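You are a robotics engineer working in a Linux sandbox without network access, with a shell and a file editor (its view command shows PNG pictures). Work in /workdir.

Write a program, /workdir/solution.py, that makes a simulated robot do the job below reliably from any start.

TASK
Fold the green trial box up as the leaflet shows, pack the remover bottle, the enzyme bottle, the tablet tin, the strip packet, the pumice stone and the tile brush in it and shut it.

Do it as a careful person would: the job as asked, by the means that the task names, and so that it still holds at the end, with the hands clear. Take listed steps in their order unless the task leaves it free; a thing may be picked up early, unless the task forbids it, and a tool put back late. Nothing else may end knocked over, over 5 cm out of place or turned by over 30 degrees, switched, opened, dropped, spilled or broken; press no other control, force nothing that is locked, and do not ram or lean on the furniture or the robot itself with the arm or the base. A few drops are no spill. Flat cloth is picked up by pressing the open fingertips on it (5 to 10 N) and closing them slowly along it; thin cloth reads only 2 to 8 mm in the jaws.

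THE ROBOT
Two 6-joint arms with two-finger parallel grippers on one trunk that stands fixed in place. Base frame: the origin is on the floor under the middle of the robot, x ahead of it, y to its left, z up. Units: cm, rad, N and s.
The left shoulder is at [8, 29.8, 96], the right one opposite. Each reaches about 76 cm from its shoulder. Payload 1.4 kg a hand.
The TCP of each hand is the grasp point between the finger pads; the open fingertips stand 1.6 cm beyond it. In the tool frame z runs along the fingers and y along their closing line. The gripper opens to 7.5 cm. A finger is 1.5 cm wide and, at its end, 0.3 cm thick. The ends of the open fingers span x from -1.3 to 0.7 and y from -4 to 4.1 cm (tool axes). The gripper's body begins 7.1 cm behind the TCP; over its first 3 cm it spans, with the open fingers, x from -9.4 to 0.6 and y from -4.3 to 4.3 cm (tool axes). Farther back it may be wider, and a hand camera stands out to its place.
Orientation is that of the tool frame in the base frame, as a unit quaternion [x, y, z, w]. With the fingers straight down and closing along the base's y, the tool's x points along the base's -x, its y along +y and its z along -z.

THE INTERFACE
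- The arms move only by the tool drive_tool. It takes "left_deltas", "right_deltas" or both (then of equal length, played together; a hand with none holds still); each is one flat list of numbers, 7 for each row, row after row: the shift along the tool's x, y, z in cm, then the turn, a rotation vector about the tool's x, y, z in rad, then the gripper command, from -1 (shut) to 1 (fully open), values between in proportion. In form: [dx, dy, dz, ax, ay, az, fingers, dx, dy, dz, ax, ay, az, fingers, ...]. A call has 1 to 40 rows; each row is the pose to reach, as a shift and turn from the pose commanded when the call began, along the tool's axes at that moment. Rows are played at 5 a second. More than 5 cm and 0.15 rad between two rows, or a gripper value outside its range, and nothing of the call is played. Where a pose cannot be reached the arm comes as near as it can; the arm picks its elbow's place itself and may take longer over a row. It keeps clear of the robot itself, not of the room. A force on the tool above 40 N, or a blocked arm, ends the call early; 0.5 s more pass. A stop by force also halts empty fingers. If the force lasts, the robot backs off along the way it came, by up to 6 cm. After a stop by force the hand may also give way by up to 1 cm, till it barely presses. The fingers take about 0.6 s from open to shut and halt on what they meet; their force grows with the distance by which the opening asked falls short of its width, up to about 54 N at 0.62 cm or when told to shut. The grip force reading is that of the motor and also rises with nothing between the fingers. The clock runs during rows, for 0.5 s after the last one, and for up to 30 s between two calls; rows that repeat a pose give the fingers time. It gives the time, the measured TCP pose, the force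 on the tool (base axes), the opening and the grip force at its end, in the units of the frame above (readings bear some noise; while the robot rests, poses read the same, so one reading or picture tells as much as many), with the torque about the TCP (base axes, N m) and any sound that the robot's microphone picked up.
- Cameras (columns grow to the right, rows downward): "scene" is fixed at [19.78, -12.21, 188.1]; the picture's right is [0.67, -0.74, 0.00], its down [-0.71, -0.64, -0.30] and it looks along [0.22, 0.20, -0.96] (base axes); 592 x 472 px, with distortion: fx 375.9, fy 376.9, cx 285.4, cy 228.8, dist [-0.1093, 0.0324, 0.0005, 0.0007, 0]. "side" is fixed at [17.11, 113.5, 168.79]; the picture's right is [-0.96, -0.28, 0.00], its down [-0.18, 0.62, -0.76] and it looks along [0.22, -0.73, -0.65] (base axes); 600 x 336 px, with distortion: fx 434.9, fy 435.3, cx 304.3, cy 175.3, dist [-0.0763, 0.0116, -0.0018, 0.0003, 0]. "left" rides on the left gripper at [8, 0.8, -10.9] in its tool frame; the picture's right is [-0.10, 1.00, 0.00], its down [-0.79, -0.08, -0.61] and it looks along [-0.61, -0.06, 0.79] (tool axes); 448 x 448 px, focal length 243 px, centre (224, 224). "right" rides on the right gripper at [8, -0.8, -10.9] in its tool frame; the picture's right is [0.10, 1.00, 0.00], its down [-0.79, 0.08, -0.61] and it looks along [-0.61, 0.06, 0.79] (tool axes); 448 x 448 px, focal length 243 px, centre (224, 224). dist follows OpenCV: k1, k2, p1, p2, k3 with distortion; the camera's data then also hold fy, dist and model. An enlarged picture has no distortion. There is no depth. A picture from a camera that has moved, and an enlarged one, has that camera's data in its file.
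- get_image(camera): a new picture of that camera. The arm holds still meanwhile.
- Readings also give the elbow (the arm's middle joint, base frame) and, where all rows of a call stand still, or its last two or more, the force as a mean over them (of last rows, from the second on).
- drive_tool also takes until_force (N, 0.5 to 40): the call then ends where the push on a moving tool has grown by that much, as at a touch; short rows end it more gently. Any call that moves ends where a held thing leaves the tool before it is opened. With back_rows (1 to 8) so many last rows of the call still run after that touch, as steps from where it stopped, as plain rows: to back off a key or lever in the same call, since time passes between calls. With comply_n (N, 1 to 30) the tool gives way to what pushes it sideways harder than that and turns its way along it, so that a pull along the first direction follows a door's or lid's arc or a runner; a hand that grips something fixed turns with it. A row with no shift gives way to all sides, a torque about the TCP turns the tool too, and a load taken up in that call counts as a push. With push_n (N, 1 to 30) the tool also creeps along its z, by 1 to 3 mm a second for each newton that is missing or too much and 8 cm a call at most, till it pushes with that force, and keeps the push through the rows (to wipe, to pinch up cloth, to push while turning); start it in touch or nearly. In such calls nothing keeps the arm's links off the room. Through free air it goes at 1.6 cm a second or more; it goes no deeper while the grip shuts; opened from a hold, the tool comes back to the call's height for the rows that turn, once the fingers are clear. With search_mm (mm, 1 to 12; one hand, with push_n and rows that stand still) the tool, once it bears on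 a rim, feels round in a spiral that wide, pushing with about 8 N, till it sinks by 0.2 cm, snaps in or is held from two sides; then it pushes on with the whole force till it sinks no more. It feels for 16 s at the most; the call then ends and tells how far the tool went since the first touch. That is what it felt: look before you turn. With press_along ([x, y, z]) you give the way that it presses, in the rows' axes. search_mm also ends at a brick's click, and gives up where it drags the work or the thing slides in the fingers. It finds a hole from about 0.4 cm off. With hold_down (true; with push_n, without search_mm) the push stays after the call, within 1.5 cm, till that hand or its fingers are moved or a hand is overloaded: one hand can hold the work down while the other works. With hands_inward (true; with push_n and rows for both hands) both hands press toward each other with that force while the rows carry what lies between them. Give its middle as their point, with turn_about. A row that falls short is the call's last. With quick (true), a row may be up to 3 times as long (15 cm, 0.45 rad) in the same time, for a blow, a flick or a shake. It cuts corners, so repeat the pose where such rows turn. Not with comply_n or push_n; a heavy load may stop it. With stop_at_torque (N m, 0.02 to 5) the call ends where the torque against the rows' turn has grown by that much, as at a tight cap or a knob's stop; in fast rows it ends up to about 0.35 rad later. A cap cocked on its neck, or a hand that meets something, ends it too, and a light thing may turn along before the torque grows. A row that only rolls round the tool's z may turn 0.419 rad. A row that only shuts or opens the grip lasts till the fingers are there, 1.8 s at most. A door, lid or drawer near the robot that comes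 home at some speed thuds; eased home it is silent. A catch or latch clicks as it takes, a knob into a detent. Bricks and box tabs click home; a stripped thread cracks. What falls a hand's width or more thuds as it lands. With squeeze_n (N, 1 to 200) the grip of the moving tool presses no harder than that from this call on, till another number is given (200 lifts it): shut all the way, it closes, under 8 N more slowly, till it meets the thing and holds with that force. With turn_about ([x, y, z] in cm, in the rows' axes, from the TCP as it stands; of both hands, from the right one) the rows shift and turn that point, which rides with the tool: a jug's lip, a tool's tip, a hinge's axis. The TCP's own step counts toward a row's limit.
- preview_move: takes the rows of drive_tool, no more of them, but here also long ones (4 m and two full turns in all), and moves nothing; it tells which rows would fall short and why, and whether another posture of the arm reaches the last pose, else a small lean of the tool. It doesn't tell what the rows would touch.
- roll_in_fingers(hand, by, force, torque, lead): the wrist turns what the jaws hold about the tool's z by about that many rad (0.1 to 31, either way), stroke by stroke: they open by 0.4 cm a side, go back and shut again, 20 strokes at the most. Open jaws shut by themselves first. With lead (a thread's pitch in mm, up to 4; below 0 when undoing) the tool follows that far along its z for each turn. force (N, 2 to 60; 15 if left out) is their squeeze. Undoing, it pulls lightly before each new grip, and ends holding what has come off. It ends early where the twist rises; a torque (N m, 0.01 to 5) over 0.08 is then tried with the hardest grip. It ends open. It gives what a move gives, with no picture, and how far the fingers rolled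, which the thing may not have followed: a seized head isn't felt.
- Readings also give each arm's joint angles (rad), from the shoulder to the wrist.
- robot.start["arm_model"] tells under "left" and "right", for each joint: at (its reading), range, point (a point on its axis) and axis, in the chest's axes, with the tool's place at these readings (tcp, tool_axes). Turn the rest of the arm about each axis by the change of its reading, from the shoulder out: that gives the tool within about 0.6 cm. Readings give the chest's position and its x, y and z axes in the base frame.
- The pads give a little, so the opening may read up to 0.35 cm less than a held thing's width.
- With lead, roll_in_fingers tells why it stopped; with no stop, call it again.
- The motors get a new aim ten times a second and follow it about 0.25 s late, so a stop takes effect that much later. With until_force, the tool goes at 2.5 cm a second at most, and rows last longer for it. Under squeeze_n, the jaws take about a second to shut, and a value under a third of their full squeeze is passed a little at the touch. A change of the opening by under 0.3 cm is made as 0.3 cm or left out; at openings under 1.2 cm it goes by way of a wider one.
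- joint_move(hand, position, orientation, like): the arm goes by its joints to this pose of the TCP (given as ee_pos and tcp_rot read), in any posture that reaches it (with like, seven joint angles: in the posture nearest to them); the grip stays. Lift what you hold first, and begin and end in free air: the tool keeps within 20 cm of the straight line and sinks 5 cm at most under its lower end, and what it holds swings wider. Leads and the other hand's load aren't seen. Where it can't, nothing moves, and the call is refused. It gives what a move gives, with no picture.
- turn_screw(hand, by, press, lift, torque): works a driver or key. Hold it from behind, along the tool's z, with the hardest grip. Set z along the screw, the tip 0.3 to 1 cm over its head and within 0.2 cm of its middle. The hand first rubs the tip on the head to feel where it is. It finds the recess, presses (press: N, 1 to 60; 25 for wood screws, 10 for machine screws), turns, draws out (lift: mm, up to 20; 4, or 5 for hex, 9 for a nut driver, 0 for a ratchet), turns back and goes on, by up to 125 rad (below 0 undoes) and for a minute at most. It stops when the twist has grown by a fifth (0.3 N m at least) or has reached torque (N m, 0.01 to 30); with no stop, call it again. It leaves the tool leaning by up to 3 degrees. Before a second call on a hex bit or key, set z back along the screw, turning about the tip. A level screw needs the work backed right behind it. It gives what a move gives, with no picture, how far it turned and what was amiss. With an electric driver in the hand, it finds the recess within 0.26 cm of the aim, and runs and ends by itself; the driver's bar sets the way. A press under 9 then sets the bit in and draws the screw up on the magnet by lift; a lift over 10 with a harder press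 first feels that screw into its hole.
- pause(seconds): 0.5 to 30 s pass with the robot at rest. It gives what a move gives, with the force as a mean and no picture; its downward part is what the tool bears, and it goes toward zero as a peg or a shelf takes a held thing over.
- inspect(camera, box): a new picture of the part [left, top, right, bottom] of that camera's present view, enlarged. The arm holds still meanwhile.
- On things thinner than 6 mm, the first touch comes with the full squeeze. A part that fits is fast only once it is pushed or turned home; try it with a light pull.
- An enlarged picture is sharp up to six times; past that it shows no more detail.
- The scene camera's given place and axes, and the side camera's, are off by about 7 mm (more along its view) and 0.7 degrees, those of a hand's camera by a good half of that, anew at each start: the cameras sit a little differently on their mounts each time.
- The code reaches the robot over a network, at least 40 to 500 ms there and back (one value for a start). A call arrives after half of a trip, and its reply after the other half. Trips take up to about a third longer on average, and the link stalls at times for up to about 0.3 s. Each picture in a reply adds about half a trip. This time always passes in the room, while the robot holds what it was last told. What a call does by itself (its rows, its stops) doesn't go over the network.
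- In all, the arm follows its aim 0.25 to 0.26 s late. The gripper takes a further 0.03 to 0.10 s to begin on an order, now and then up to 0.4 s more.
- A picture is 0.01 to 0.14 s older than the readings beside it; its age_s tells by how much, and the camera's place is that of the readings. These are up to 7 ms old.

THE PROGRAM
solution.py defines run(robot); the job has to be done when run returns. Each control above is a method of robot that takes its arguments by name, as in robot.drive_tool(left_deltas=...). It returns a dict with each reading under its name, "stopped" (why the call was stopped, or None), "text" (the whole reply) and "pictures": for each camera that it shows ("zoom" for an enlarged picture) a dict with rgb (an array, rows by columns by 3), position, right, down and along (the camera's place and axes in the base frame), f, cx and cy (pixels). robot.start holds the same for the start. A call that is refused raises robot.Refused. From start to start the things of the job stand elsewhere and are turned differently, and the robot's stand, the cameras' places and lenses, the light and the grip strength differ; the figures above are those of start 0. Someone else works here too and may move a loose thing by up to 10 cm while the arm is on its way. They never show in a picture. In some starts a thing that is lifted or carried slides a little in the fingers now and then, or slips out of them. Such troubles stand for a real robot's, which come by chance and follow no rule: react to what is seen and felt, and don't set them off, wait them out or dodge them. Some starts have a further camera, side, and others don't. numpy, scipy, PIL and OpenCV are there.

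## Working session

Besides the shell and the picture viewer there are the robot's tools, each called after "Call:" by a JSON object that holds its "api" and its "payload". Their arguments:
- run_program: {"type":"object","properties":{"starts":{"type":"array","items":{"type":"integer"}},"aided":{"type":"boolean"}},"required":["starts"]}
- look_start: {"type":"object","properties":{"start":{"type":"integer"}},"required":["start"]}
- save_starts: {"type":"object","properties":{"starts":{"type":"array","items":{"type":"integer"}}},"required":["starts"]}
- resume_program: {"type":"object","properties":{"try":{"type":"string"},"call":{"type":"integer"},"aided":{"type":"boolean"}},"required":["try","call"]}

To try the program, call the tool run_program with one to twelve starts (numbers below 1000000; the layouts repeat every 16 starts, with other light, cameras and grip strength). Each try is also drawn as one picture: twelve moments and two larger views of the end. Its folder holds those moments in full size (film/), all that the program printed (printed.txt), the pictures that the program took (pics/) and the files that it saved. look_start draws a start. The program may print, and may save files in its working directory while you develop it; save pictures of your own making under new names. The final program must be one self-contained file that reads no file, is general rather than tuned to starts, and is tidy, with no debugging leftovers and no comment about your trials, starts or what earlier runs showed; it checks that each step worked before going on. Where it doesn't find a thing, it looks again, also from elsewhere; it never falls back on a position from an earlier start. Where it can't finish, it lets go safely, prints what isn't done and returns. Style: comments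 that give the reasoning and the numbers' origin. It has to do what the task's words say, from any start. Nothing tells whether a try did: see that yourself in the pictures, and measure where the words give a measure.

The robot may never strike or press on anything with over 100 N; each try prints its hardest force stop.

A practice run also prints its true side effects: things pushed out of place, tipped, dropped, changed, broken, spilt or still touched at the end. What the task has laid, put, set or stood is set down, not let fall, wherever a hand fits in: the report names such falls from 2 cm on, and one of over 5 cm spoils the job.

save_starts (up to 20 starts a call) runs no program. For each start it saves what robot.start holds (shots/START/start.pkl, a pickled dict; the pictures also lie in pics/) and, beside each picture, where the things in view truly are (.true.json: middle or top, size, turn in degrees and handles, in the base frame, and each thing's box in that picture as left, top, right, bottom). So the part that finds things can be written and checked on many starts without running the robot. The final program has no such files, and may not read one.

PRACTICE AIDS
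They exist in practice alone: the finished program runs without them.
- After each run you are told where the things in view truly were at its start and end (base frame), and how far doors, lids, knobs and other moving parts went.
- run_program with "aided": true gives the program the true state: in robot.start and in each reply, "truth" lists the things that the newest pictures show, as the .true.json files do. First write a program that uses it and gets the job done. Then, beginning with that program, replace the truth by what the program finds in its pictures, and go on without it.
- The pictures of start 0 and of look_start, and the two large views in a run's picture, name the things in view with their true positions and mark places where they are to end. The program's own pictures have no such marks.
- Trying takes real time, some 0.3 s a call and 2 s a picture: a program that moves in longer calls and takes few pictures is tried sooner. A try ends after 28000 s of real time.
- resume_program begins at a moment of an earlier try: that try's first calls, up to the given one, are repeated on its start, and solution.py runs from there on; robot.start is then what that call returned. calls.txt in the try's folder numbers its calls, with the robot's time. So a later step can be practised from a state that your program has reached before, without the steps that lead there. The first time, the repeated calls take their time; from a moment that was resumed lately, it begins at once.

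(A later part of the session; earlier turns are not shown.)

```bash
cd /workdir && ls -la && cat core.py
```

```text
total 152
drwxr-xr-x  8 agent agent  4096 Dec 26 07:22 .
drwxr-xr-x 22 root  root   4096 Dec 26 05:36 ..
drwxr-xr-x  2 agent agent  4096 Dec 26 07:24 __pycache__
-rw-r--r--  1 agent agent  2257 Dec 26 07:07 an.py
-rw-r--r--  1 agent agent  2013 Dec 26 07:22 body.py
-rw-r--r--  1 agent agent  1193 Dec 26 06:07 cal.py
-rw-r--r--  1 agent agent  1996 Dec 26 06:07 cal2.py
-rw-r--r--  1 agent agent  2119 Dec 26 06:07 cal3.py
-rw-r--r--  1 agent agent  4177 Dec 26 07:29 core.py
-rw-r--r--  1 agent agent  6069 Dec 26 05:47 dev.py
-rw-r--r--  1 agent agent  3328 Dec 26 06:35 devh.py
-rw-r--r--  1 agent agent  3489 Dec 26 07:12 fold.py
-rw-r--r--  1 agent agent   631 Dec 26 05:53 fr.py
-rw-r--r--  1 agent agent   789 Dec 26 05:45 geo.py
-rw-r--r--  1 agent agent  1989 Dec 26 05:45 kin.py
-rw-r--r--  1 agent agent   770 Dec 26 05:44 mont.py
-rw-r--r--  1 agent agent   991 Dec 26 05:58 ol.py
drwxr-xr-x  2 agent agent  4096 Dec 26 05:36 pics
-rw-r--r--  1 agent agent   757 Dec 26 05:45 rect.py
-rw-r--r--  1 agent agent 15940 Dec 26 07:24 rig.py
drwxr-xr-x 25 agent agent  4096 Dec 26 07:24 runs
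drwxr-xr-x 18 agent agent  4096 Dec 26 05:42 shots
-rwxr-xr-x  1 agent agent   271 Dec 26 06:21 show.sh
-rw-r--r--  1 agent agent  1260 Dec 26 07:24 solution.py
-rw-r--r--  1 agent agent   530 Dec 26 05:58 st.py
drwxr-xr-x  3 agent agent  4096 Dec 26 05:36 start0
-rw-r--r--  1 agent agent   917 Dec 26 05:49 top.py
-rw-r--r--  1 agent agent   710 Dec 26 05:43 tr.py
drwxr-xr-x  2 agent agent  4096 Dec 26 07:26 v
-rw-r--r--  1 agent agent  8261 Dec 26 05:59 vis.py
import cv2
import numpy as np
from scipy.optimize import least_squares
from scipy.spatial import cKDTree
from scipy.spatial.transform import Rotation

HANDS = ("left", "right")
TABLE = 74.0
U, V, UP = np.eye(3)
rad = np.radians


def log(*a):
    pass


class Trouble(Exception):
    """A step could not be done."""


def unit(v):
    v = np.array(v, float)
    return v / np.linalg.norm(v)


def turn(axis, angle):
    """Rotation matrix about a unit axis (angle in rad)."""
    return rotmat(np.multiply(axis, angle))


def rotvec(R):
    return cv2.Rodrigues(np.ascontiguousarray(R))[0].ravel()


def rotmat(v):
    return cv2.Rodrigues(np.array(v, float))[0]


def cross(a, b):
    return a[..., [1, 2, 0]] * b[..., [2, 0, 1]] - a[..., [2, 0, 1]] * b[..., [1, 2, 0]]


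def frame(z, y):
    """Tool orientation with the fingers along z, closing as nearly as possible along y."""
    z = unit(z)
    y = np.array(y, float)
    y = unit(y - z * (y @ z))
    return np.column_stack([cross(y, z), y, z])


JOINTS = [0, 1, 3, 4, 5, 6]
STIFFNESS = np.array([80, 80, 80, 10, 10, 10.0])
UPRIGHT = np.array([0, 0, 1, 1, 1, 0]) * np.pi / 2
TIP = 1.3


class Arm:
    def __init__(self, model, chest):
        self.at = np.array(model["at"])[JOINTS]
        self.limits = np.array(model["range"])[JOINTS]
        self.points = np.array(model["point"])[JOINTS] + chest
        self.axes = np.array([unit(model["axis"][j]) for j in JOINTS])
        self.tcp = np.array(model["tcp"]) + chest
        self.tool = Rotation.from_matrix(np.array(model["tool_axes"]).T).as_matrix()
        p, self.down, points, _ = self.chain(UPRIGHT)
        wrist = np.r_[points[5][:2], points[4][2]]
        self.wrist = self.down.T @ (wrist - p)
        self.links = np.diff([complex(x, z) for x, _, z in (*points[:4], wrist)])

    def chain(self, q):
        R, t, points, axes = np.eye(3), np.zeros(3), [], []
        for point, axis, angle in zip(self.points, self.axes, q - self.at):
            points.append(R @ point + t)
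            axes.append(R @ axis)
            r = turn(axis, angle)
            t, R = t + R @ (point - r @ point), R @ r
        return R @ self.tcp + t, R @ self.tool, np.array(points), np.array(axes)

    def inverse(self, p, R):
        """Joint angles for a pose, elbow up (None: too far)."""
        x, y, z = p + R @ self.wrist - self.points[0]
        yaw = np.arctan2(y, x)
        M = turn(UP, -yaw) @ R @ self.down.T
        pitch, roll, spin = np.arctan2(M[0, 2], M[2, 2]), -np.arcsin(np.clip(M[1, 2], -1, 1)), np.arctan2(M[1, 0], M[1, 1])
        shoulder, upper, fore, last = self.links
        span = complex(np.hypot(x, y), z) - shoulder - last * np.exp(-1j * pitch)
        bend = (abs(span) ** 2 - abs(upper) ** 2 - abs(fore) ** 2) / (2 * abs(upper) * abs(fore))
        if abs(bend) > 1:
            return None
        elbow = np.angle(fore / upper) + np.arccos(bend)
        lift = np.angle((upper + fore * np.exp(-1j * elbow)) / span)
        return UPRIGHT + [-yaw, lift, elbow, pitch - lift - elbow, roll, spin]


HAND_SPHERES = np.array([(*p, 2.2) for p in np.linspace((8.85, 0, -12), (1.06, 0, -10.5), 4)]
                        + [(x, y, -6.3, 1.85) for x in (-8.85, -4.5, -0.2) for y in (-5.3, 0, 5.3)]
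                        + [(-4.4, 0, z, 3.95) for z in (-11, -14, -17)])
FINGER_SPHERES = np.array([(-0.1, 0.15, 0.7, 0.7), (-0.4, 0.4, -1, 1), (-0.5, 0.9, -3, 1.2), (-3.3, 0.7, -3, 1.2)])
PLATE = np.array([-20, -42.1, 79.8]), np.array([15.7, 42.1, 85.0])


def spheres(chain, width):
    p, R, points, _ = chain
    fingers = FINGER_SPHERES + [0, width / 2, 0, 0]
    hand = np.vstack([fingers, fingers * [1, -1, 1, 1], HAND_SPHERES])
    t = np.linspace(0, 1, 7)[:, None]
    centres = np.vstack([hand[:, :3] @ R.T + p, points[4] + t[::3] * (points[3] - points[4]), points[3] + t * (points[2] - points[3])])
    return centres, np.r_[hand[:, 3], [3.95] * 3, [5.55] * 7]


def plate_gap(centres, radii):
    d = np.maximum(PLATE[0] - centres, centres - PLATE[1])
    return (np.linalg.norm(np.maximum(d, 0), axis=1) - radii).min()


def mutual_gap(a, b):
    return (np.linalg.norm(a[0][:, None] - b[0], axis=2) - a[1][:, None] - b[1]).min()
```

```bash
cd /workdir && cat vis.py && cat rig.py
```

```text
from core import *

CARD = 0.25


def mirrored(points):
    return [(-u, v) for u, v in points[::-1]]


def symmetric(half):
    return half + mirrored(half)


def _panels():
    P = {"base": (None, (0, 0), (1, 0), symmetric([(10.15, -9.15), (10.15, 9.15)])),
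         "front": ("base", (0, -9.15), (-1, 0), symmetric([(10.2, -14.4), (10.2, -9.15)])),
         "top": ("front", (0, -14.48), (-1, 0), symmetric([(9.72, -15.17), (9.75, -14.4)])),
         "inner": ("top", (0, -15.17), (-1, 0), symmetric([(7.1, -20.32), (9.42, -20.02), (9.72, -15.17)])),
         "back": ("base", (0, 9.15), (1, 0), symmetric([(10.1, 9.15), (10.1, 14.4)])),
         "lid": ("back", (0, 14.45), (1, 0), symmetric([(9.68, 14.4), (9.68, 31.72)])),
         "flap": ("lid", (0, 31.74), (1, 0), symmetric([(9.08, 31.72), (7.89, 36.12)]))}
    side = [(10.15, -8.75), (15.3, -8.75), (15.3, 8.75), (10.15, 8.75)]
    ear = [(10.45, 8.75), (15.1, 8.75), (15.1, 12.75), (14.13, 14.65), (10.45, 14.65)]
    wing = [(9.68, 15.1), (10.5, 15.28), (11.38, 15.83), (12.3, 16.83), (13.18, 18.15), (14.06, 20.0),
            (14.06, 29.26), (9.68, 31.06)]
    for name, s in (("far", 1), ("near", -1)):
        flip = (lambda points: points) if s > 0 else mirrored
        P[name] = ("base", (s * 10.15, 0), (0, -s), flip(side))
        P[name + " back ear"] = (name, (0, 8.8), (1, 0), flip(ear))
        P[name + " front ear"] = (name, (0, -8.8), (-1, 0), flip([(u, -v) for u, v in ear[::-1]]))
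        P[name + " wing"] = ("lid", (s * 9.69, 0), (0, -s), flip(wing))
    return P


PANELS = _panels()


def panel_poses(angles):
    """Each panel's (R, t) from the flat blank's mid-plane to the box frame; angles in degrees."""
    poses = {}
    for name, (parent, pivot, axis, _) in PANELS.items():
        if parent is None:
            poses[name] = np.eye(3), np.array([0, 0, CARD / 2])
            continue
        R, t = poses[parent]
        a = angles.get(name, 0.0)
        if a:
            r, c = turn((*axis, 0), np.radians(a)), np.array([*pivot, 0.0])
            R, t = R @ r, t + R @ (c - r @ c)
        poses[name] = R, t
    return poses


def _rim(spacing=0.8):
    names, points, tangents = [], [], []
    for k, (name, (_, _, _, outline)) in enumerate(PANELS.items()):
        V = np.array(outline, float)
        for a, b in zip(V, np.roll(V, -1, 0)):
            n = max(1, int(round(np.linalg.norm(b - a) / spacing)))
            for t in (np.arange(n) + 0.5) / n:
                names.append(k), points.append([*(a + t * (b - a)), 0]), tangents.append([*unit(b - a), 0])
    return np.array(names), np.array(points), np.array(tangents)


RIM_PANEL, RIM_POINT, RIM_TANGENT = _rim()
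CORNERS = [np.array([(u, v, z) for u, v in p[3] for z in (-CARD / 2, CARD / 2)]) for p in PANELS.values()]


class View:
    def __init__(self, pic):
        self.rgb = pic["rgb"]
        self.p = np.array(pic["position"], float)
        self.R = Rotation.from_matrix(np.column_stack([pic["right"], pic["down"], pic["along"]])).as_matrix()
        self.f = np.array([pic["f"], pic.get("fy", pic["f"])], float)
        self.c = np.array([pic["cx"], pic["cy"]], float) - 0.5
        self.dist = np.array(pic["dist"], float) if pic.get("dist") is not None else None
        smooth = cv2.GaussianBlur(self.rgb.astype(np.float32), (0, 0), 0.8)
        r, g, b = smooth[..., 0], smooth[..., 1], smooth[..., 2]
        self.green = (g - r) / (g + r + 8)
        self.light = (r + g + b) / 3

    def lens(self, C):
        z = np.maximum(C[..., 2:], 0.5)
        xy = C[..., :2] / z
        if self.dist is not None:
            k1, k2, p1, p2, _ = self.dist
            x, y = xy[..., 0], xy[..., 1]
            r = np.minimum(x * x + y * y, 2.0)
            f = 1 + k1 * r + k2 * r * r
            xy = np.stack([x * f + 2 * p1 * x * y + p2 * (r + 2 * x * x), y * f + p1 * (r + 2 * y * y) + 2 * p2 * x * y], -1)
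        return xy * self.f + self.c

    def project(self, X):
        return self.lens((np.asarray(X, float) - self.p) @ self.R)


def sample(image, px):
    px = px.astype(np.float32)
    return cv2.remap(image, px[..., 0], px[..., 1], cv2.INTER_LINEAR, borderMode=cv2.BORDER_CONSTANT, borderValue=float("nan"))


def silhouette(view, R, t, poses, scale=1.0):
    """Mask of the box whose frame lies at (R, t) in the camera's frame."""
    mask = np.zeros((int(view.rgb.shape[0] * scale), int(view.rgb.shape[1] * scale)), np.uint8)
    for corners, (Rp, tp) in zip(CORNERS, poses.values()):
        px = (view.lens((corners @ Rp.T + tp) @ R.T + t) + 0.5) * scale - 0.5
        cv2.fillConvexPoly(mask, cv2.convexHull(np.round(np.clip(px, -3e4, 3e4) * 8).astype(np.int32)), 1, shift=3)
    return mask


def rim_points(poses, flat, panel):
    Rs = np.array([p[0] for p in poses.values()])[panel]
    ts = np.array([p[1] for p in poses.values()])[panel]
    return np.einsum("nij,nj->ni", Rs, flat) + ts


def outline(view, R, t, poses):
    """Points on the box's outline in this view: flat coordinates, panel, pixel, outward normal."""
    mask = silhouette(view, R, t, poses)
    flat = np.vstack([RIM_POINT + [0, 0, z] for z in (-CARD / 2, CARD / 2)])
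    panel, tangent = np.tile(RIM_PANEL, 2), np.vstack([RIM_TANGENT] * 2)
    C = rim_points(poses, flat, panel) @ R.T + t
    px = view.lens(C)
    d = view.lens(rim_points(poses, flat + 0.1 * tangent, panel) @ R.T + t) - px
    n = np.stack([d[:, 1], -d[:, 0]], 1) / (np.linalg.norm(d, axis=1)[:, None] + 1e-9)
    inward = view.lens(rim_points(poses, flat + 0.1 * cross(UP[None], tangent), panel) @ R.T + t) - px
    n *= np.where((inward * n).sum(1) > 0, -1, 1)[:, None]
    half = len(RIM_POINT)
    ahead = ((px[:half] - px[half:]) * n[:half]).sum(1) > 0
    keep = np.r_[ahead, ~ahead] & (C[:, 2] > 3)
    H, W = mask.shape
    for gap in (2.0, 2.0 + 0.5 * view.f[0] / np.maximum(C[:, 2:], 3)):
        o = np.round(px + gap * n).astype(int)
        keep &= (o[:, 0] >= 0) & (o[:, 0] < W) & (o[:, 1] >= 0) & (o[:, 1] < H)
        keep &= mask[np.clip(o[:, 1], 0, H - 1), np.clip(o[:, 0], 0, W - 1)] == 0
    return flat[keep], panel[keep], px[keep], n[keep]


def find_edges(view, px, n, span):
    """How far along each normal the card really ends against a lighter, not green ground (nan: not seen)."""
    s = np.arange(-span - 4, span + 4.01, 0.5)
    at = px[:, None] + s[None, :, None] * n[:, None]
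    g, light = sample(view.green, at), sample(view.light, at)
    k = np.arange(6, len(s) - 6)
    inside, outside = (g[:, k - 6] + g[:, k - 4]) / 2, (g[:, k + 6] + g[:, k + 4]) / 2
    with np.errstate(invalid="ignore"):
        good = (inside > 0.07) & (outside < 0.04) & (light[:, k + 6] > 0.95 * light[:, k - 6])
        score = np.where(good, np.nan_to_num(g[:, k - 2] - g[:, k + 2]), 0) * np.exp(-0.5 * (s[k] / span) ** 2)
    best = score.argmax(1)
    rows = np.arange(len(px))
    j = k[best]
    level = (inside[rows, best] + outside[rows, best]) / 2
    window = g[rows[:, None], j[:, None] + np.arange(-4, 5)]
    rise = np.clip((window - level[:, None]) / (inside[rows, best] - outside[rows, best] + 1e-6)[:, None], -0.5, 0.5)
    return np.where(score[rows, best] > 0.03, s[j] + 0.5 * rise.sum(1), np.nan)


def pnp(view, R, t, angles={}, spans=(30, 30, 20, 12, 8, 5, 3, 3), prior=1.0):
    poses = panel_poses(angles)
    R0, t0 = R, t
    for span in spans:
        flat, panel, px, n = outline(view, R, t, poses)
        if len(px) < 10: return None
        off = find_edges(view, px, n, span)
        ok = np.isfinite(off)
        if ok.sum() < 10: return None
        X = rim_points(poses, flat[ok], panel[ok]); n = n[ok]; goal = px[ok] + off[ok, None] * n
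        for it in range(3):
            C = X @ R.T + t
            f = lambda x: ((view.lens(C @ rotmat(x[:3]).T + x[3:]) - goal) * n).sum(1)
            r = f(np.zeros(6)); J = np.stack([(f(np.eye(6)[i] * 1e-4) - r) / 1e-4 for i in range(6)], 1)
            w = 1 / (1 + (r / (span / 4)) ** 2)
            H = J.T @ (J * w[:, None])
            x = -np.linalg.solve(H + np.diag([1e3] * 3 + [span / 3.] * 3) * prior, J.T @ (w * r))
            R, t = rotmat(x[:3]) @ R, rotmat(x[:3]) @ t + x[3:]
    return dict(R=R, t=t, rms=np.sqrt(np.average(r * r, weights=w)), n=ok.sum(), H=H, X=X, goal=goal, nrm=n, inl=(np.abs(r) < 1.2).mean())
from vis import *
from scipy.optimize import least_squares
import re


class Trouble(Exception):
    """A step could not be done."""


class Hand(Arm):
    def __init__(self, name, start):
        super().__init__(start["arm_model"][name], np.array(start["chest position"]))
        self.name = name
        self.side = 1 if name == "left" else -1
        self.lag_middle = np.array([0, -5, -2, -1, 0, 0]) / 1000
        self.lag_half = np.array([6.5, 25, 16, 14, 13, 13]) / 1000
        self.backlash = np.array([3, 1, 0.5, 1, 2, 1.5]) / 1000
        self.lag_seen = [[] for _ in range(6)]
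        self.way = np.zeros(6)
        self.q = np.array(start[name + "_joint angles"])[JOINTS]
        self.goal, self.sent = self.q.copy(), self.q.copy()
        self.grip, self.force = 1.0, np.zeros(3)
        self.width = start[name + "_width"]
        self.set_error(np.zeros(18))
        view = View(start["pictures"][name])
        R = Rotation.from_quat(start[name + "_tcp_rot"]).as_matrix()
        self.mount = R.T @ (view.p - start[name + "_ee_pos"]), R.T @ view.R
        self.shots = []

    def set_error(self, x):
        self.error = np.array(x)
        self.base_turn, self.camera_turn = rotmat(x[6:9]), rotmat(x[15:18])

    def true_chain(self, q):
        p, R, points, axes = self.chain(q + self.error[:6])
        B, o = self.base_turn, self.points[0]
        shift = o - B @ o + self.error[9:12]
        return B @ p + shift, B @ R, points @ B.T + shift, axes @ B.T

    def now(self):
        return self.pose(self.q - self.way * self.backlash)

    def aim(self):
        return self.pose(self.goal)

    def camera(self, q):
        p, R = self.pose(q)
        return p + R @ (self.mount[0] + self.error[12:15]), R @ self.mount[1] @ self.camera_turn

    def push(self, q, force):
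        """How far the joints' aims must lie beyond q for the fingertips to exert this force."""
        if not force.any():
            return 0.0
        p, R, points, axes = self.true_chain(q)
        return cross(axes, p + 1.3 * R[:, 2] - points) @ force / 100 / STIFFNESS

    def note_lag(self, travelled):
        lag = self.sent - self.q
        for j in np.flatnonzero((np.abs(travelled) > 0.04) & (travelled * self.way > 0) & (np.abs(lag) < 0.06)):
            self.lag_seen[j] = self.lag_seen[j][-30:] + [(self.way[j], lag[j])]
            ahead = np.median([l for w, l in self.lag_seen[j] if w > 0] + [self.lag_middle[j] + self.lag_half[j]])
            back = np.median([l for w, l in self.lag_seen[j] if w < 0] + [self.lag_middle[j] - self.lag_half[j]])
            self.lag_middle[j], self.lag_half[j] = (ahead + back) / 2, (ahead - back) / 2


class To:
    """A waypoint: TCP position and orientation, opening (cm) and the force (N) that the tool is to exert."""

    def __init__(self, p=None, R=None, width=None, force=None, rows=1):
        self.p, self.R, self.width, self.force, self.rows = p, R, width, force, rows


class Rig:
    def __init__(self, robot):
        self.robot = robot
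        self.hands = {h: Hand(h, robot.start) for h in HANDS}
        self.left, self.right = self.hands["left"], self.hands["right"]
        self.reading = robot.start
        self.fixed = {c: View(p) for c, p in robot.start["pictures"].items() if c not in HANDS}

    def read(self, reply):
        self.reading = reply
        for h, hand in self.hands.items():
            hand.q = np.array(reply[h + "_joint angles"])[JOINTS]
            hand.width = reply[h + "_width"]
            hand.felt = np.array(reply.get(h + "_mean force", reply[h + "_wrist_force"]))

    def play(self, paths, rest=0, **options):
        """paths: hand -> rows of (joint angles, grip, force)."""
        count = max(map(len, paths.values())) + rest
        rows = {}
        for hand, path in paths.items():
            last, way, out = hand.q - hand.way * hand.backlash, hand.way, []
            for q, grip, force in path + [path[-1]] * (count - len(path)):
                way = np.clip(way + (q - last) / 0.002, -1, 1)
                sent = q + hand.lag_middle + way * (hand.lag_half + hand.backlash)
                sent = sent + hand.push(q, force)
                out.append((np.clip(sent, hand.limits[:, 0] + 0.005, hand.limits[:, 1] - 0.005), grip, q, way, force))
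                last = q
            rows[hand] = [(hand.sent, hand.grip, hand.goal, hand.way, hand.force)] + out
        fine = {hand: [] for hand in rows}
        for k in range(count):
            parts = 1
            for hand, r in rows.items():
                (p0, R0), (p1, R1) = hand.read_pose(r[k][0]), hand.read_pose(r[k + 1][0])
                parts = max(parts, int(max(np.linalg.norm(p1 - p0) / 4.7, np.linalg.norm(rotvec(R0.T @ R1)) / 0.14)) + 1)
            for hand, r in rows.items():
                fine[hand] += [tuple(a + (b - a) * i / parts for a, b in zip(r[k], r[k + 1])) for i in range(1, parts + 1)]
        for first in range(0, len(fine[hand]), 40):
            deltas = {}
            for hand, r in fine.items():
                p0, R0 = hand.read_pose(hand.sent)
                flat = []
                for row in r[first:first + 40]:
                    p, R = hand.read_pose(row[0])
                    flat += [*(R0.T @ (p - p0)), *rotvec(R0.T @ R), np.clip(row[1], -1, 1)]
                deltas[hand.name + "_deltas"] = [float(x) for x in flat]
            reply = self.robot.drive_tool(**deltas, **options)
            self.read(reply)
            short = [f"{k}: {v}" for k, v in reply.items() if "out of reach" in k]
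            for hand, r in fine.items():
                hand.sent, hand.grip, hand.goal, hand.way, hand.force = r[first:first + 40][-1]
            if reply["stopped"] or short:
                log("STOP", reply["stopped"], short)
                for hand in fine:
                    if reply["stopped"]:
                        hand.sent, hand.goal, hand.force = hand.q.copy(), hand.q.copy(), np.zeros(3)
                return False
        return True

    def path(self, hand, waypoints, speed):
        (p, R), q, grip, force, rows = hand.aim(), hand.goal, hand.grip, hand.force, []
        for w in waypoints:
            p1, R1 = p if w.p is None else np.array(w.p, float), R if w.R is None else w.R
            grip1 = grip if w.width is None else w.width / 3.75 - 1
            force1 = force if w.force is None else np.array(w.force, float)
            spin = rotvec(R.T @ R1)
            n = max(w.rows, int(np.ceil(max(np.linalg.norm(p1 - p), 12 * np.linalg.norm(spin)) / (speed / 5) - 1e-6)))
            for t in np.arange(1, n + 1) / n:
                q, miss = hand.solve(p + t * (p1 - p), R @ rotmat(t * spin), q)
                if miss > 0.3:
                    raise Trouble(f"the {hand.name} arm can't reach {np.round(p1, 1)}")
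                rows.append((q, grip + t * (grip1 - grip), force + t * (force1 - force)))
            p, R, grip, force = p1, R1, grip1, force1
        return rows

    def move(self, ways, speed=8.0, rest=2, **options):
        """Straight lines through the waypoints of one or both hands; speed in cm/s."""
        done = self.play({hand: self.path(hand, w, speed) for hand, w in ways.items()}, rest, **options)
        for hand in ways:
            p, R = hand.now()
            log("  ", hand.name, "at", p, "err", p - hand.aim()[0], np.degrees(rotvec(R @ hand.aim()[1].T)).round(1), "F", hand.felt.round(1), "w", hand.width)
        return done

    def swing(self, goals, width=None):
        """Move in joint space through free air."""
        paths = {}
        n = max(int(np.max(np.abs(q - hand.goal) / [.07, .07, .08, .11, .11, .12])) + 2 for hand, q in goals.items())
        for hand, q in goals.items():
            grip = hand.grip if width is None else width / 3.75 - 1
            paths[hand] = [(hand.goal + t * (q - hand.goal), grip, np.zeros(3)) for t in np.arange(1, n + 1) / n]
        done = self.play(paths, rest=3)
        return done

    def settle(self, hand):
        goal, hand.goal = hand.goal, hand.q - hand.way * hand.backlash
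        self.play({hand: [(goal, hand.grip, hand.force)]}, rest=2)

    def look(self, camera, box=None):
        reply = self.robot.get_image(camera=camera) if box is None else self.robot.inspect(camera=camera, box=[int(b) for b in box])
        view = View(next(iter(reply["pictures"].values())))
        if camera in HANDS:
            hand = self.hands[camera]
            view.q = hand.q - hand.way * hand.backlash
            view.p, view.R = hand.camera(view.q)
        else:
            view.p, view.R = self.fixed[camera].p, self.fixed[camera].R
        view.camera = camera
        return view

    def zoom(self, camera, points, margin=6):
        whole = self.fixed[camera]
        px = whole.project(points)
        size = np.array(whole.rgb.shape[1::-1])
        return self.look(camera, [*np.clip(px.min(0) - margin, 0, size - 20), *np.clip(px.max(0) + margin, 20, size)])


class Box:
    def __init__(self, x, y, yaw):
        self.place(x, y, yaw)
        self.angles = {}

    def place(self, x, y, yaw):
        self.p, self.yaw, self.R = np.array([x, y, TABLE]), yaw, turn(UP, yaw)

    def at(self, u, v, z=0.0):
        return self.p + self.R @ np.array([u, v, z], float)

    def seen_from(self, view):
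        return view.R.T @ self.R, view.R.T @ (self.p - view.p)

    def corners(self):
        return np.vstack([c @ R.T + t for c, (R, t) in zip(CORNERS, panel_poses(self.angles).values())]) @ self.R.T + self.p


def find_blank(view):
    """Best match of the flat blank's shape to the green on the table, in a plan of 0.5 cm cells."""
    x, y = np.meshgrid(np.arange(-30, 120, 0.5), np.arange(-80, 80, 0.5), indexing="ij")
    px = view.project(np.dstack([x, y, np.full(x.shape, TABLE)]))
    green, light = np.nan_to_num(sample(view.green, px)), np.nan_to_num(sample(view.light, px))
    plan = np.where(green > 0.08, 1.0, np.where(green < -0.03, -1.0, 0.0)).astype(np.float32)
    best = None
    for yaw in np.radians(np.arange(-180, 180, 3)):
        shape = np.zeros((161, 161), np.uint8)
        for corners in CORNERS:
            cells = (corners @ turn(UP, yaw).T)[:, 1::-1] * 2 + 80
            cv2.fillConvexPoly(shape, cv2.convexHull(np.round(cells).astype(np.int32)), 1)
        rim = cv2.dilate(shape, np.ones((9, 9), np.uint8))
        score = cv2.matchTemplate(plan, (2.0 * shape - rim).astype(np.float32), cv2.TM_CCORR) / shape.sum()
        i, j = np.unravel_index(score.argmax(), score.shape)
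        if best is None or score[i, j] > best[0]:
            best = score[i, j], x[i + 80, j + 80], y[i + 80, j + 80], yaw
    return best[0], Box(*best[1:])


def fit_box(box, views, free=(), spans=(12, 8, 5, 3, 3), pose=True):
    """Refine the box's place and the free fold angles on its outline in these views."""
    def unpack(x):
        return np.array([x[0], x[1], TABLE]), turn(UP, x[2]), {**box.angles, **dict(zip(free, np.degrees(x[3:])))}

    x = x0 = np.r_[box.p[:2], box.yaw, np.radians([box.angles.get(n, 0.0) for n in free])]
    prior = np.r_[np.array([0.3, 0.3, 30]) * (1 if pose else 1e6), [3.0] * len(free)]
    for span in spans:
        p, R, angles = unpack(x)
        poses, found = panel_poses(angles), []
        for view in views:
            flat, panel, px, n = outline(view, view.R.T @ R, view.R.T @ (p - view.p), poses)
            if len(px):
                off = find_edges(view, px, n, span)
                ok = np.isfinite(off)
                found.append((view, flat[ok], panel[ok], px[ok] + off[ok, None] * n[ok], n[ok]))
        if sum(len(f[1]) for f in found) < 8:
            return None

        def miss(x):
            p, R, angles = unpack(x)
            poses = panel_poses(angles)
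            return np.concatenate([((view.project(rim_points(poses, flat, panel) @ R.T + p) - goal) * n).sum(1)
                                   for view, flat, panel, goal, n in found])

        for _ in range(2):
            r = miss(x)
            J = np.stack([(miss(x + 1e-4 * e) - r) / 1e-4 for e in np.eye(len(x))], 1)
            w = 1 / (1 + (r / max(span / 4, 1)) ** 2)
            H = J.T @ (J * w[:, None]) + np.diag(prior)
            x = x - np.linalg.solve(H, J.T @ (w * r) + prior * (x - x0))
    box.angles = unpack(x)[2]
    box.place(*x[:3])
    return dict(n=len(r), good=int((np.abs(r) < 1.5).sum()), sd=np.sqrt(np.diag(np.linalg.inv(H))))


ERROR_PRIOR = np.r_[[0.04] * 6, 0.008, 0.02, 0.008, 1.5, 0.6, 0.6, [0.4] * 3, [0.006] * 3]


def calibrate(hand):
    def miss(x):
        hand.set_error(x)
        out = [x / ERROR_PRIOR]
        for view, q, X, goal, n in hand.shots:
            p, R = hand.camera(q)
            out.append(((view.lens((X - p) @ R) - goal) * n).sum(1) * 3 / np.sqrt(len(X)))
        return np.concatenate(out)
    fit = least_squares(miss, hand.error, x_scale=ERROR_PRIOR, max_nfev=10)
    hand.set_error(fit.x)
    return np.sqrt((fit.fun[18:] ** 2).sum() / 9 / len(hand.shots))


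def add_shot(hand, view, box):
    fit = pnp(view, *box.seen_from(view), box.angles, spans=(30, 30, 20, 12, 8, 5, 3, 3) if len(hand.shots) < 4 else (15, 12, 8, 5, 3, 3))
    if fit is None or fit["n"] < 35 or fit["inl"] < 0.9:
        log("shot refused", fit and (fit["n"], fit["inl"]))
        return False
    view.rgb = view.green = view.light = None
    hand.shots.append((view, view.q, fit["X"][::2] @ box.R.T + box.p, fit["goal"][::2], fit["nrm"][::2]))
    return True


PARK = np.array([-0.8, 0.1, 1.6, 1.3, 1.57, 0.0])


def clear_of_room(hand, q, box, floor):
    p, R = hand.pose(q)
    P = hand_points(7.5) @ R.T + p
    return P[:, 2].min() > TABLE + floor and P[:, 0].min() > 16 and P[:, 0].max() < box.p[0] + 17


def survey(rig, hand, box, count=12):
    rng = np.random.default_rng(1)
    options = []
    for _ in range(400):
        p = box.at(rng.uniform(-14, 14), rng.uniform(-15, 15) + 6 * hand.side, rng.uniform(8, 18))
        a = rng.uniform(0, 2 * np.pi)
        R = frame([rng.uniform(-.4, .7), rng.uniform(-.7, .7), -1], [np.cos(a), np.sin(a), 0])
        eye, sight = p + R @ [8, 0, -10.9], R @ unit([-.3, 0, .95])
        if sight[2] > -0.5 or np.linalg.norm(eye + sight * (TABLE - eye[2]) / sight[2] - box.at(0, 5)) > 16:
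            continue
        q, miss = hand.reach(p, R)
        if miss < 0.05 and clear_of_room(hand, q, box, 5):
            options.append(q)
        if len(options) == 50:
            break
    chosen = [min(options, key=lambda q: np.abs(q - [0.6, 0.4, 1.8, 0.8, 1.57, 0]).sum())]
    while len(chosen) < count:
        chosen.append(max(options, key=lambda q: min(np.linalg.norm((q - c) * [2, 2, 2, 1.5, 2, 0.7]) for c in chosen)))
    while chosen:
        q = chosen.pop(int(np.argmin([np.abs(c - hand.goal).max() for c in chosen])))
        if not all(clear_of_room(hand, hand.goal + t * (q - hand.goal), box, 4) for t in (.2, .4, .6, .8)):
            rig.swing({hand: (hand.goal + q) / 2 * [1, 0, 0, 0, 1, 1] + [0, .15, 1.7, 1.1, 0, 0]})
        rig.swing({hand: q})
        log("q err", ((hand.q - hand.way * hand.backlash - q) * 1000).round())
        if add_shot(hand, rig.look(hand.name), box):
            rms = calibrate(hand)
    log(hand.name, "calibrated", len(hand.shots), round(rms, 2), hand.error)
    rig.swing({hand: np.r_[hand.goal[0], PARK[1:]]})
    rig.swing({hand: PARK})


def tip_corners(width, finger=None):
    return np.array([(x, s * (width / 2 + t), 1.3) for x in (-0.85, 0.65) for t in (0, 0.3)
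                     for s in ((1, -1) if finger is None else (finger,))])


def lowest(R, width, finger=None):
    """The fingertip's corner that is nearest the table, in the tool frame."""
    C = tip_corners(width, finger)
    return C[np.argmin(C @ R[2])]


def travel(rig, hand, p, R, width=None):
    q, miss = hand.reach(p, R)
    log("travel", hand.name, q, round(miss, 2))
    if miss > 0.3:
        raise Trouble(f"the {hand.name} arm can't reach {np.round(p, 1)}")
    rig.swing({hand: q}, width)
```

```bash
cd /workdir && cat fold.py && cat devh.py && cat solution.py && cat show.sh && cat mont.py && cat tr.py
```

```text
from rig import *

U, V = np.array([1.0, 0, 0]), np.array([0, 1.0, 0])
rad = np.radians


class Finger:
    """A point of a hand, steered in the box's frame."""

    def __init__(self, rig, hand, box, R, width, point=None):
        self.rig, self.hand, self.box, self.R, self.width = rig, hand, box, R, width
        self.point = lowest(R, width) if point is None else np.array(point, float)

    def to(self, place, force=(0, 0, 0), rows=1, R=None, width=None, point=None):
        R = self.box.R @ (self.R if R is None else R)
        return To(self.box.at(*place) - R @ (self.point if point is None else point), R,
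                  self.width if width is None else width, self.box.R @ np.array(force, float), rows)

    def where(self):
        p, R = self.hand.now()
        return self.box.R.T @ (p + R @ self.point - self.box.p)

    def travel(self, place):
        w = self.to(place)
        travel(self.rig, self.hand, w.p, w.R, w.width)

    def move(self, *waypoints, speed=8.0, **options):
        return self.rig.move({self.hand: waypoints}, speed, **options)


def hold(rig, hand, box, u, v, force=22):
    finger = Finger(rig, hand, box, frame([0.15, -0.75 * hand.side, -1], [1, 0.3 * hand.side, 0] * np.array(hand.side)), 0)
    finger.travel((u, v, 10))
    finger.move(finger.to((u, v, 1)), finger.to((u, v, 0), rows=4), finger.to((u, v, 0), -force * UP, 3))
    return finger


def let_go(finger, height=10):
    u, v, _ = finger.where()
    finger.move(finger.to((u, v, 0.3), rows=3), finger.to((u, v, height)))


def ramp(out, lean, slant, flip):
    """Tool orientation with one pad facing the box as a ramp."""
    along = np.cross(UP, out)
    tilt = turn(along, rad(lean))
    return frame(tilt @ turn(out, rad(slant)) @ -UP, tilt @ out * flip)


def on_arc(hinge, out, angle, radius):
    return hinge + radius * (np.cos(rad(angle)) * out + np.sin(rad(angle)) * UP)


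def tangent(out, angle):
    return np.cos(rad(angle)) * UP - np.sin(rad(angle)) * out


def touch_down(finger, place):
    finger.move(finger.to(place + UP), finger.to(place - 0.2 * UP, rows=4), finger.to(place - 0.2 * UP, -3 * UP, 2))
    return finger.where()[2]


def pry(finger, edge, out, push, rise, inward=0.0):
    finger.travel(edge + out + 4 * UP)
    level = touch_down(finger, edge + out) * UP
    at = edge + level
    finger.move(finger.to(at, -3 * UP, 5), finger.to(at, -push * out - 3 * UP, 3), finger.to(at, -push * out, 2))
    log("  pushing", finger.where() - at)
    finger.move(finger.to(at + rise * UP - inward * out, -push * out, 12))
    log("  lifted", finger.where() - at)
    finger.move(finger.to(at + 0.4 * rise * UP, -0.6 * push * out, 4), finger.to(at + 0.4 * rise * UP, rows=3),
                finger.to(at + 0.4 * rise * UP + 1.2 * out), finger.to(at + 1.2 * out, -2 * UP, 5))
    return level


def raise_side(finger, hinge, out, level):
    hinge = hinge + level
    way = [finger.to(hinge + 4.95 * out, -2 * UP, 4), finger.to(hinge + 4.95 * out, -6 * out - 2 * UP, 2)]
    for angle, radius, lift in ((6, 4.9, 2), (12, 4.85, 2), (22, 4.7, 1.5), (35, 4.35, 1), (50, 4.0, 0.5), (68, 3.8, 0)):
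        way.append(finger.to(on_arc(hinge, out, angle, radius), -5.5 * out + lift * UP, 2))
    way += [finger.to(on_arc(hinge, out, a, 4.0) + 0.25 * UP, 4.5 * tangent(out, a)) for a in range(85, 140, 9)]
    finger.move(*way)
    finger.rig.robot.pause(seconds=8)
    finger.move(*[finger.to(on_arc(hinge, out, a, 4.2) + 0.25 * UP) for a in range(125, 50, -14)])
"""development harness: logging, truth, checkpoints"""
import numpy as np, pickle, sys, cv2, time
import core
np.set_printoptions(precision=2,suppress=True,linewidth=220)
LOG=open('log.txt','w')
def log(*a): print(*a,file=LOG,flush=True)
core.log=log
from rig import *
SH={'left side':'near','right side':'far','left back ear':'near back ear','right back ear':'far back ear','left front ear':'near front ear','right front ear':'far front ear',
    'front wall':'front','wall top':'top','inner wall':'inner','back wall':'back','lid':'lid','lid flap':'flap','left lid wing':'near wing','right lid wing':'far wing'}
class Proxy:
    def __init__(s,robot,n=0,truth=None):
        s.r=robot; s.n=n; s.start=robot.start; s.Refused=robot.Refused; s.truth=truth or {}; s.note(robot.start)
    def note(s,r):
        for t in r.get('truth',[]) or []:
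            n=t['name'].replace('green trial box ',''); s.truth[SH.get(n,n)]=dict(t,seen=s.n)
    def __getattr__(s,name):
        def f(**k):
            s.n+=1; r=getattr(s.r,name)(**k); s.note(r)
            x=[f'{a}:{b}' for a,b in r.items() if not any(w in a for w in('left_','right_','chest','joints allow','pictures','text','truth','taken','times','stop','out of reach')) and a!='t' and b is not None]
            if x: log('   #',s.n,x)
            return r
        return f
    def state(s):
        b=s.truth.get('green trial box')
        if not b: return ''
        return f"[{s.n}] TRUE "+' '.join(f"{n}={t['now']:.0f}" for n,t in sorted(s.truth.items()) if 'now' in t and abs(t['now'])>=1)+f" box {b['centre']} {b['yaw']} tilt {b['tilt']}"
def save(name,rig,*more):
    P=rig.robot; rig.robot=None; r=rig.reading; rig.reading={k:v for k,v in r.items() if k!='pictures'}
    pickle.dump((P.n,P.truth,rig,more),open(f'ck_{name}.pkl','wb')); rig.robot=P; log('CHECKPOINT',name,P.n)
def load(robot,run,name):
    n,truth,rig,more=pickle.load(open(f'/workdir/runs/{run}/ck_{name}.pkl','rb')); rig.robot=Proxy(robot,n,truth)
    for h,H in rig.hands.items():
        fresh=Hand(h,pickle.load(open('/workdir/shots/10/start.pkl','rb')))
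        for k,v in fresh.__dict__.items(): H.__dict__.setdefault(k,v)
        if run=='009_start10': H.lag_middle=np.array([0,-2,-3,1,-1,0])/1000; H.lag_half=np.array([5.5,27,16,10,13,13])/1000
    return (rig,*more)
def keep(view,name,box=None,rig=None):
    im=view.rgb[:,:,::-1].copy(); im=np.clip(im*(110/np.median(im)),0,255).astype(np.uint8)
    pickle.dump((view,box,rig.robot.truth if rig else None,{h:(H.q,H.width) for h,H in rig.hands.items()} if rig else None),open(name+'.pkl','wb'))
    if box is not None:
        for x in outline(view,*box.seen_from(view),panel_poses(box.angles))[2]: cv2.circle(im,tuple(np.round(x).astype(int)),1,(0,0,255),-1)
    cv2.imwrite(name+'.png',im)
def shot(rig,name,c,half=14,cams=('scene','side'),box=None):
    for cam in cams:
        if cam in HANDS: v=rig.look(cam)
        else: v=rig.zoom(cam,np.array(c)+half*np.array([[1,0,0],[-1,0,0],[0,1,0],[0,-1,0],[0,0,.5]]),0)
        keep(v,f'{name}_{cam}',box,rig)
    log(name,rig.robot.state())

def hush():
    import rig as r; r.log=lambda *a: log(*a) if a and a[0]=='STOP' else None
def ang(rig,*names,cam='right'):
    rig.look(cam); T=rig.robot.truth
    return [T[n]['now'] if n in T and T[n]['seen']==rig.robot.n else None for n in names]
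import sys; sys.path.insert(0,'/workdir')
from devh import *
from fold import *
def run(robot):
    rig,box=load(robot,'009_start10','cal'); L,Rh=rig.left,rig.right; hush()
    spots={L:(0,19),Rh:(0,-11.5)}; F={}
    for H,(u,v) in spots.items():
        F[H]=f=Finger(rig,H,box,frame([0.2,-0.1*H.side,-1],[.4*H.side,1,0]),0,(0.3,0,1.3)); f.travel((u,v,5))
    N=8
    rig.move({H:[F[H].to((u,v,1)),F[H].to((u,v,0),rows=4),F[H].to((u,v,0),-N*UP,3)] for H,(u,v) in spots.items()})
    for dx,dy,dyaw,mu,N in ((-1,2,0,0,8),(0,0,10,0.6,8),(0,0,-10,0.6,8),(0,4,0,0.6,8),(0,-4,0,.8,8),(0,4,0,0.6,4),(0,-4,0,0.6,16)):
        new=Box(box.p[0]+dx,box.p[1]+dy,box.yaw+rad(dyaw)); ways={}; start={}
        for H in F:
            w=F[H].where(); a,b=box.at(*w),new.at(*w); d=unit(b-a); R=H.aim()[1]; o=R@F[H].point; start[H]=a
            ways[H]=[To(a-o,R,0,mu*N*d-N*UP,3),To(b-o,R,0,mu*N*d-N*UP,10),To(b-o,R,0,-N*UP,3)]
        rig.move(ways); rig.look('scene'); t=rig.robot.truth['green trial box']
        true=Box(*t['centre'][:2],rad(t['yaw']))
        log((dx,dy,dyaw,mu,N),'aim',new.p[:2],np.degrees(new.yaw).round(1),'true',t['centre'],t['yaw'])
        box.place(*true.p[:2],true.yaw); log('    fingers on box',[F[H].where() for H in F],[H.felt for H in F])
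#!/bin/bash
# show.sh cols scale : log + montage of the pictures saved by the last run
cd /workdir; R=$(ls -d runs/* | tail -1); echo $R; cut -c1-260 $R/log.txt; rm -f v/a.png
python3 mont.py v/a.png ${1:-4} ${2:-0.6} $(ls -tr $R/*.png | grep -v film.png) 2>&1 | tail -1
import sys, cv2, numpy as np, os
def mont(out, files, cols=2, scale=1.0, label=True):
    ims=[cv2.imread(f) if isinstance(f,str) else f for f in files]
    ims=[cv2.resize(i,None,fx=scale,fy=scale,interpolation=cv2.INTER_AREA if scale<1 else cv2.INTER_CUBIC) for i in ims]
    h=max(i.shape[0] for i in ims); w=max(i.shape[1] for i in ims)
    rows=(len(ims)+cols-1)//cols
    M=np.zeros((rows*h,cols*w,3),np.uint8)
    for k,i in enumerate(ims):
        r,c=divmod(k,cols); M[r*h:r*h+i.shape[0],c*w:c*w+i.shape[1]]=i
        if label and isinstance(files[k],str): cv2.putText(M,os.path.basename(files[k])[:-4],(c*w+4,r*h+14),0,0.5,(0,255,255),1)
    cv2.imwrite(out,M)
if __name__=='__main__':
    mont(sys.argv[1], sys.argv[4:], int(sys.argv[2]), float(sys.argv[3]))
import json,glob
def truth(s):
    T={}
    for f in sorted(glob.glob(f'shots/{s}/pics/*.true.json')):
        for t in json.load(open(f))['things']:
            T.setdefault(t['name'],t)
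    return T
if __name__=='__main__':
  for s in range(16):
    T=truth(s)
    print(s, end=' ')
    for n in ['green trial box','remover bottle','enzyme bottle','tablet tin','strip packet','pumice stone','tile brush']:
        t=T.get(n)
        print(n[:5], t and (t['centre'][:2], t['yaw']), end=' ')
    print(T['green trial box']['size'], T['green trial box']['centre'][2])
  names=set()
  for s in range(16):
    for n,t in truth(s).items(): names.add((n,tuple(t.get('size',()))))
  for n in sorted(names): print(n)
```

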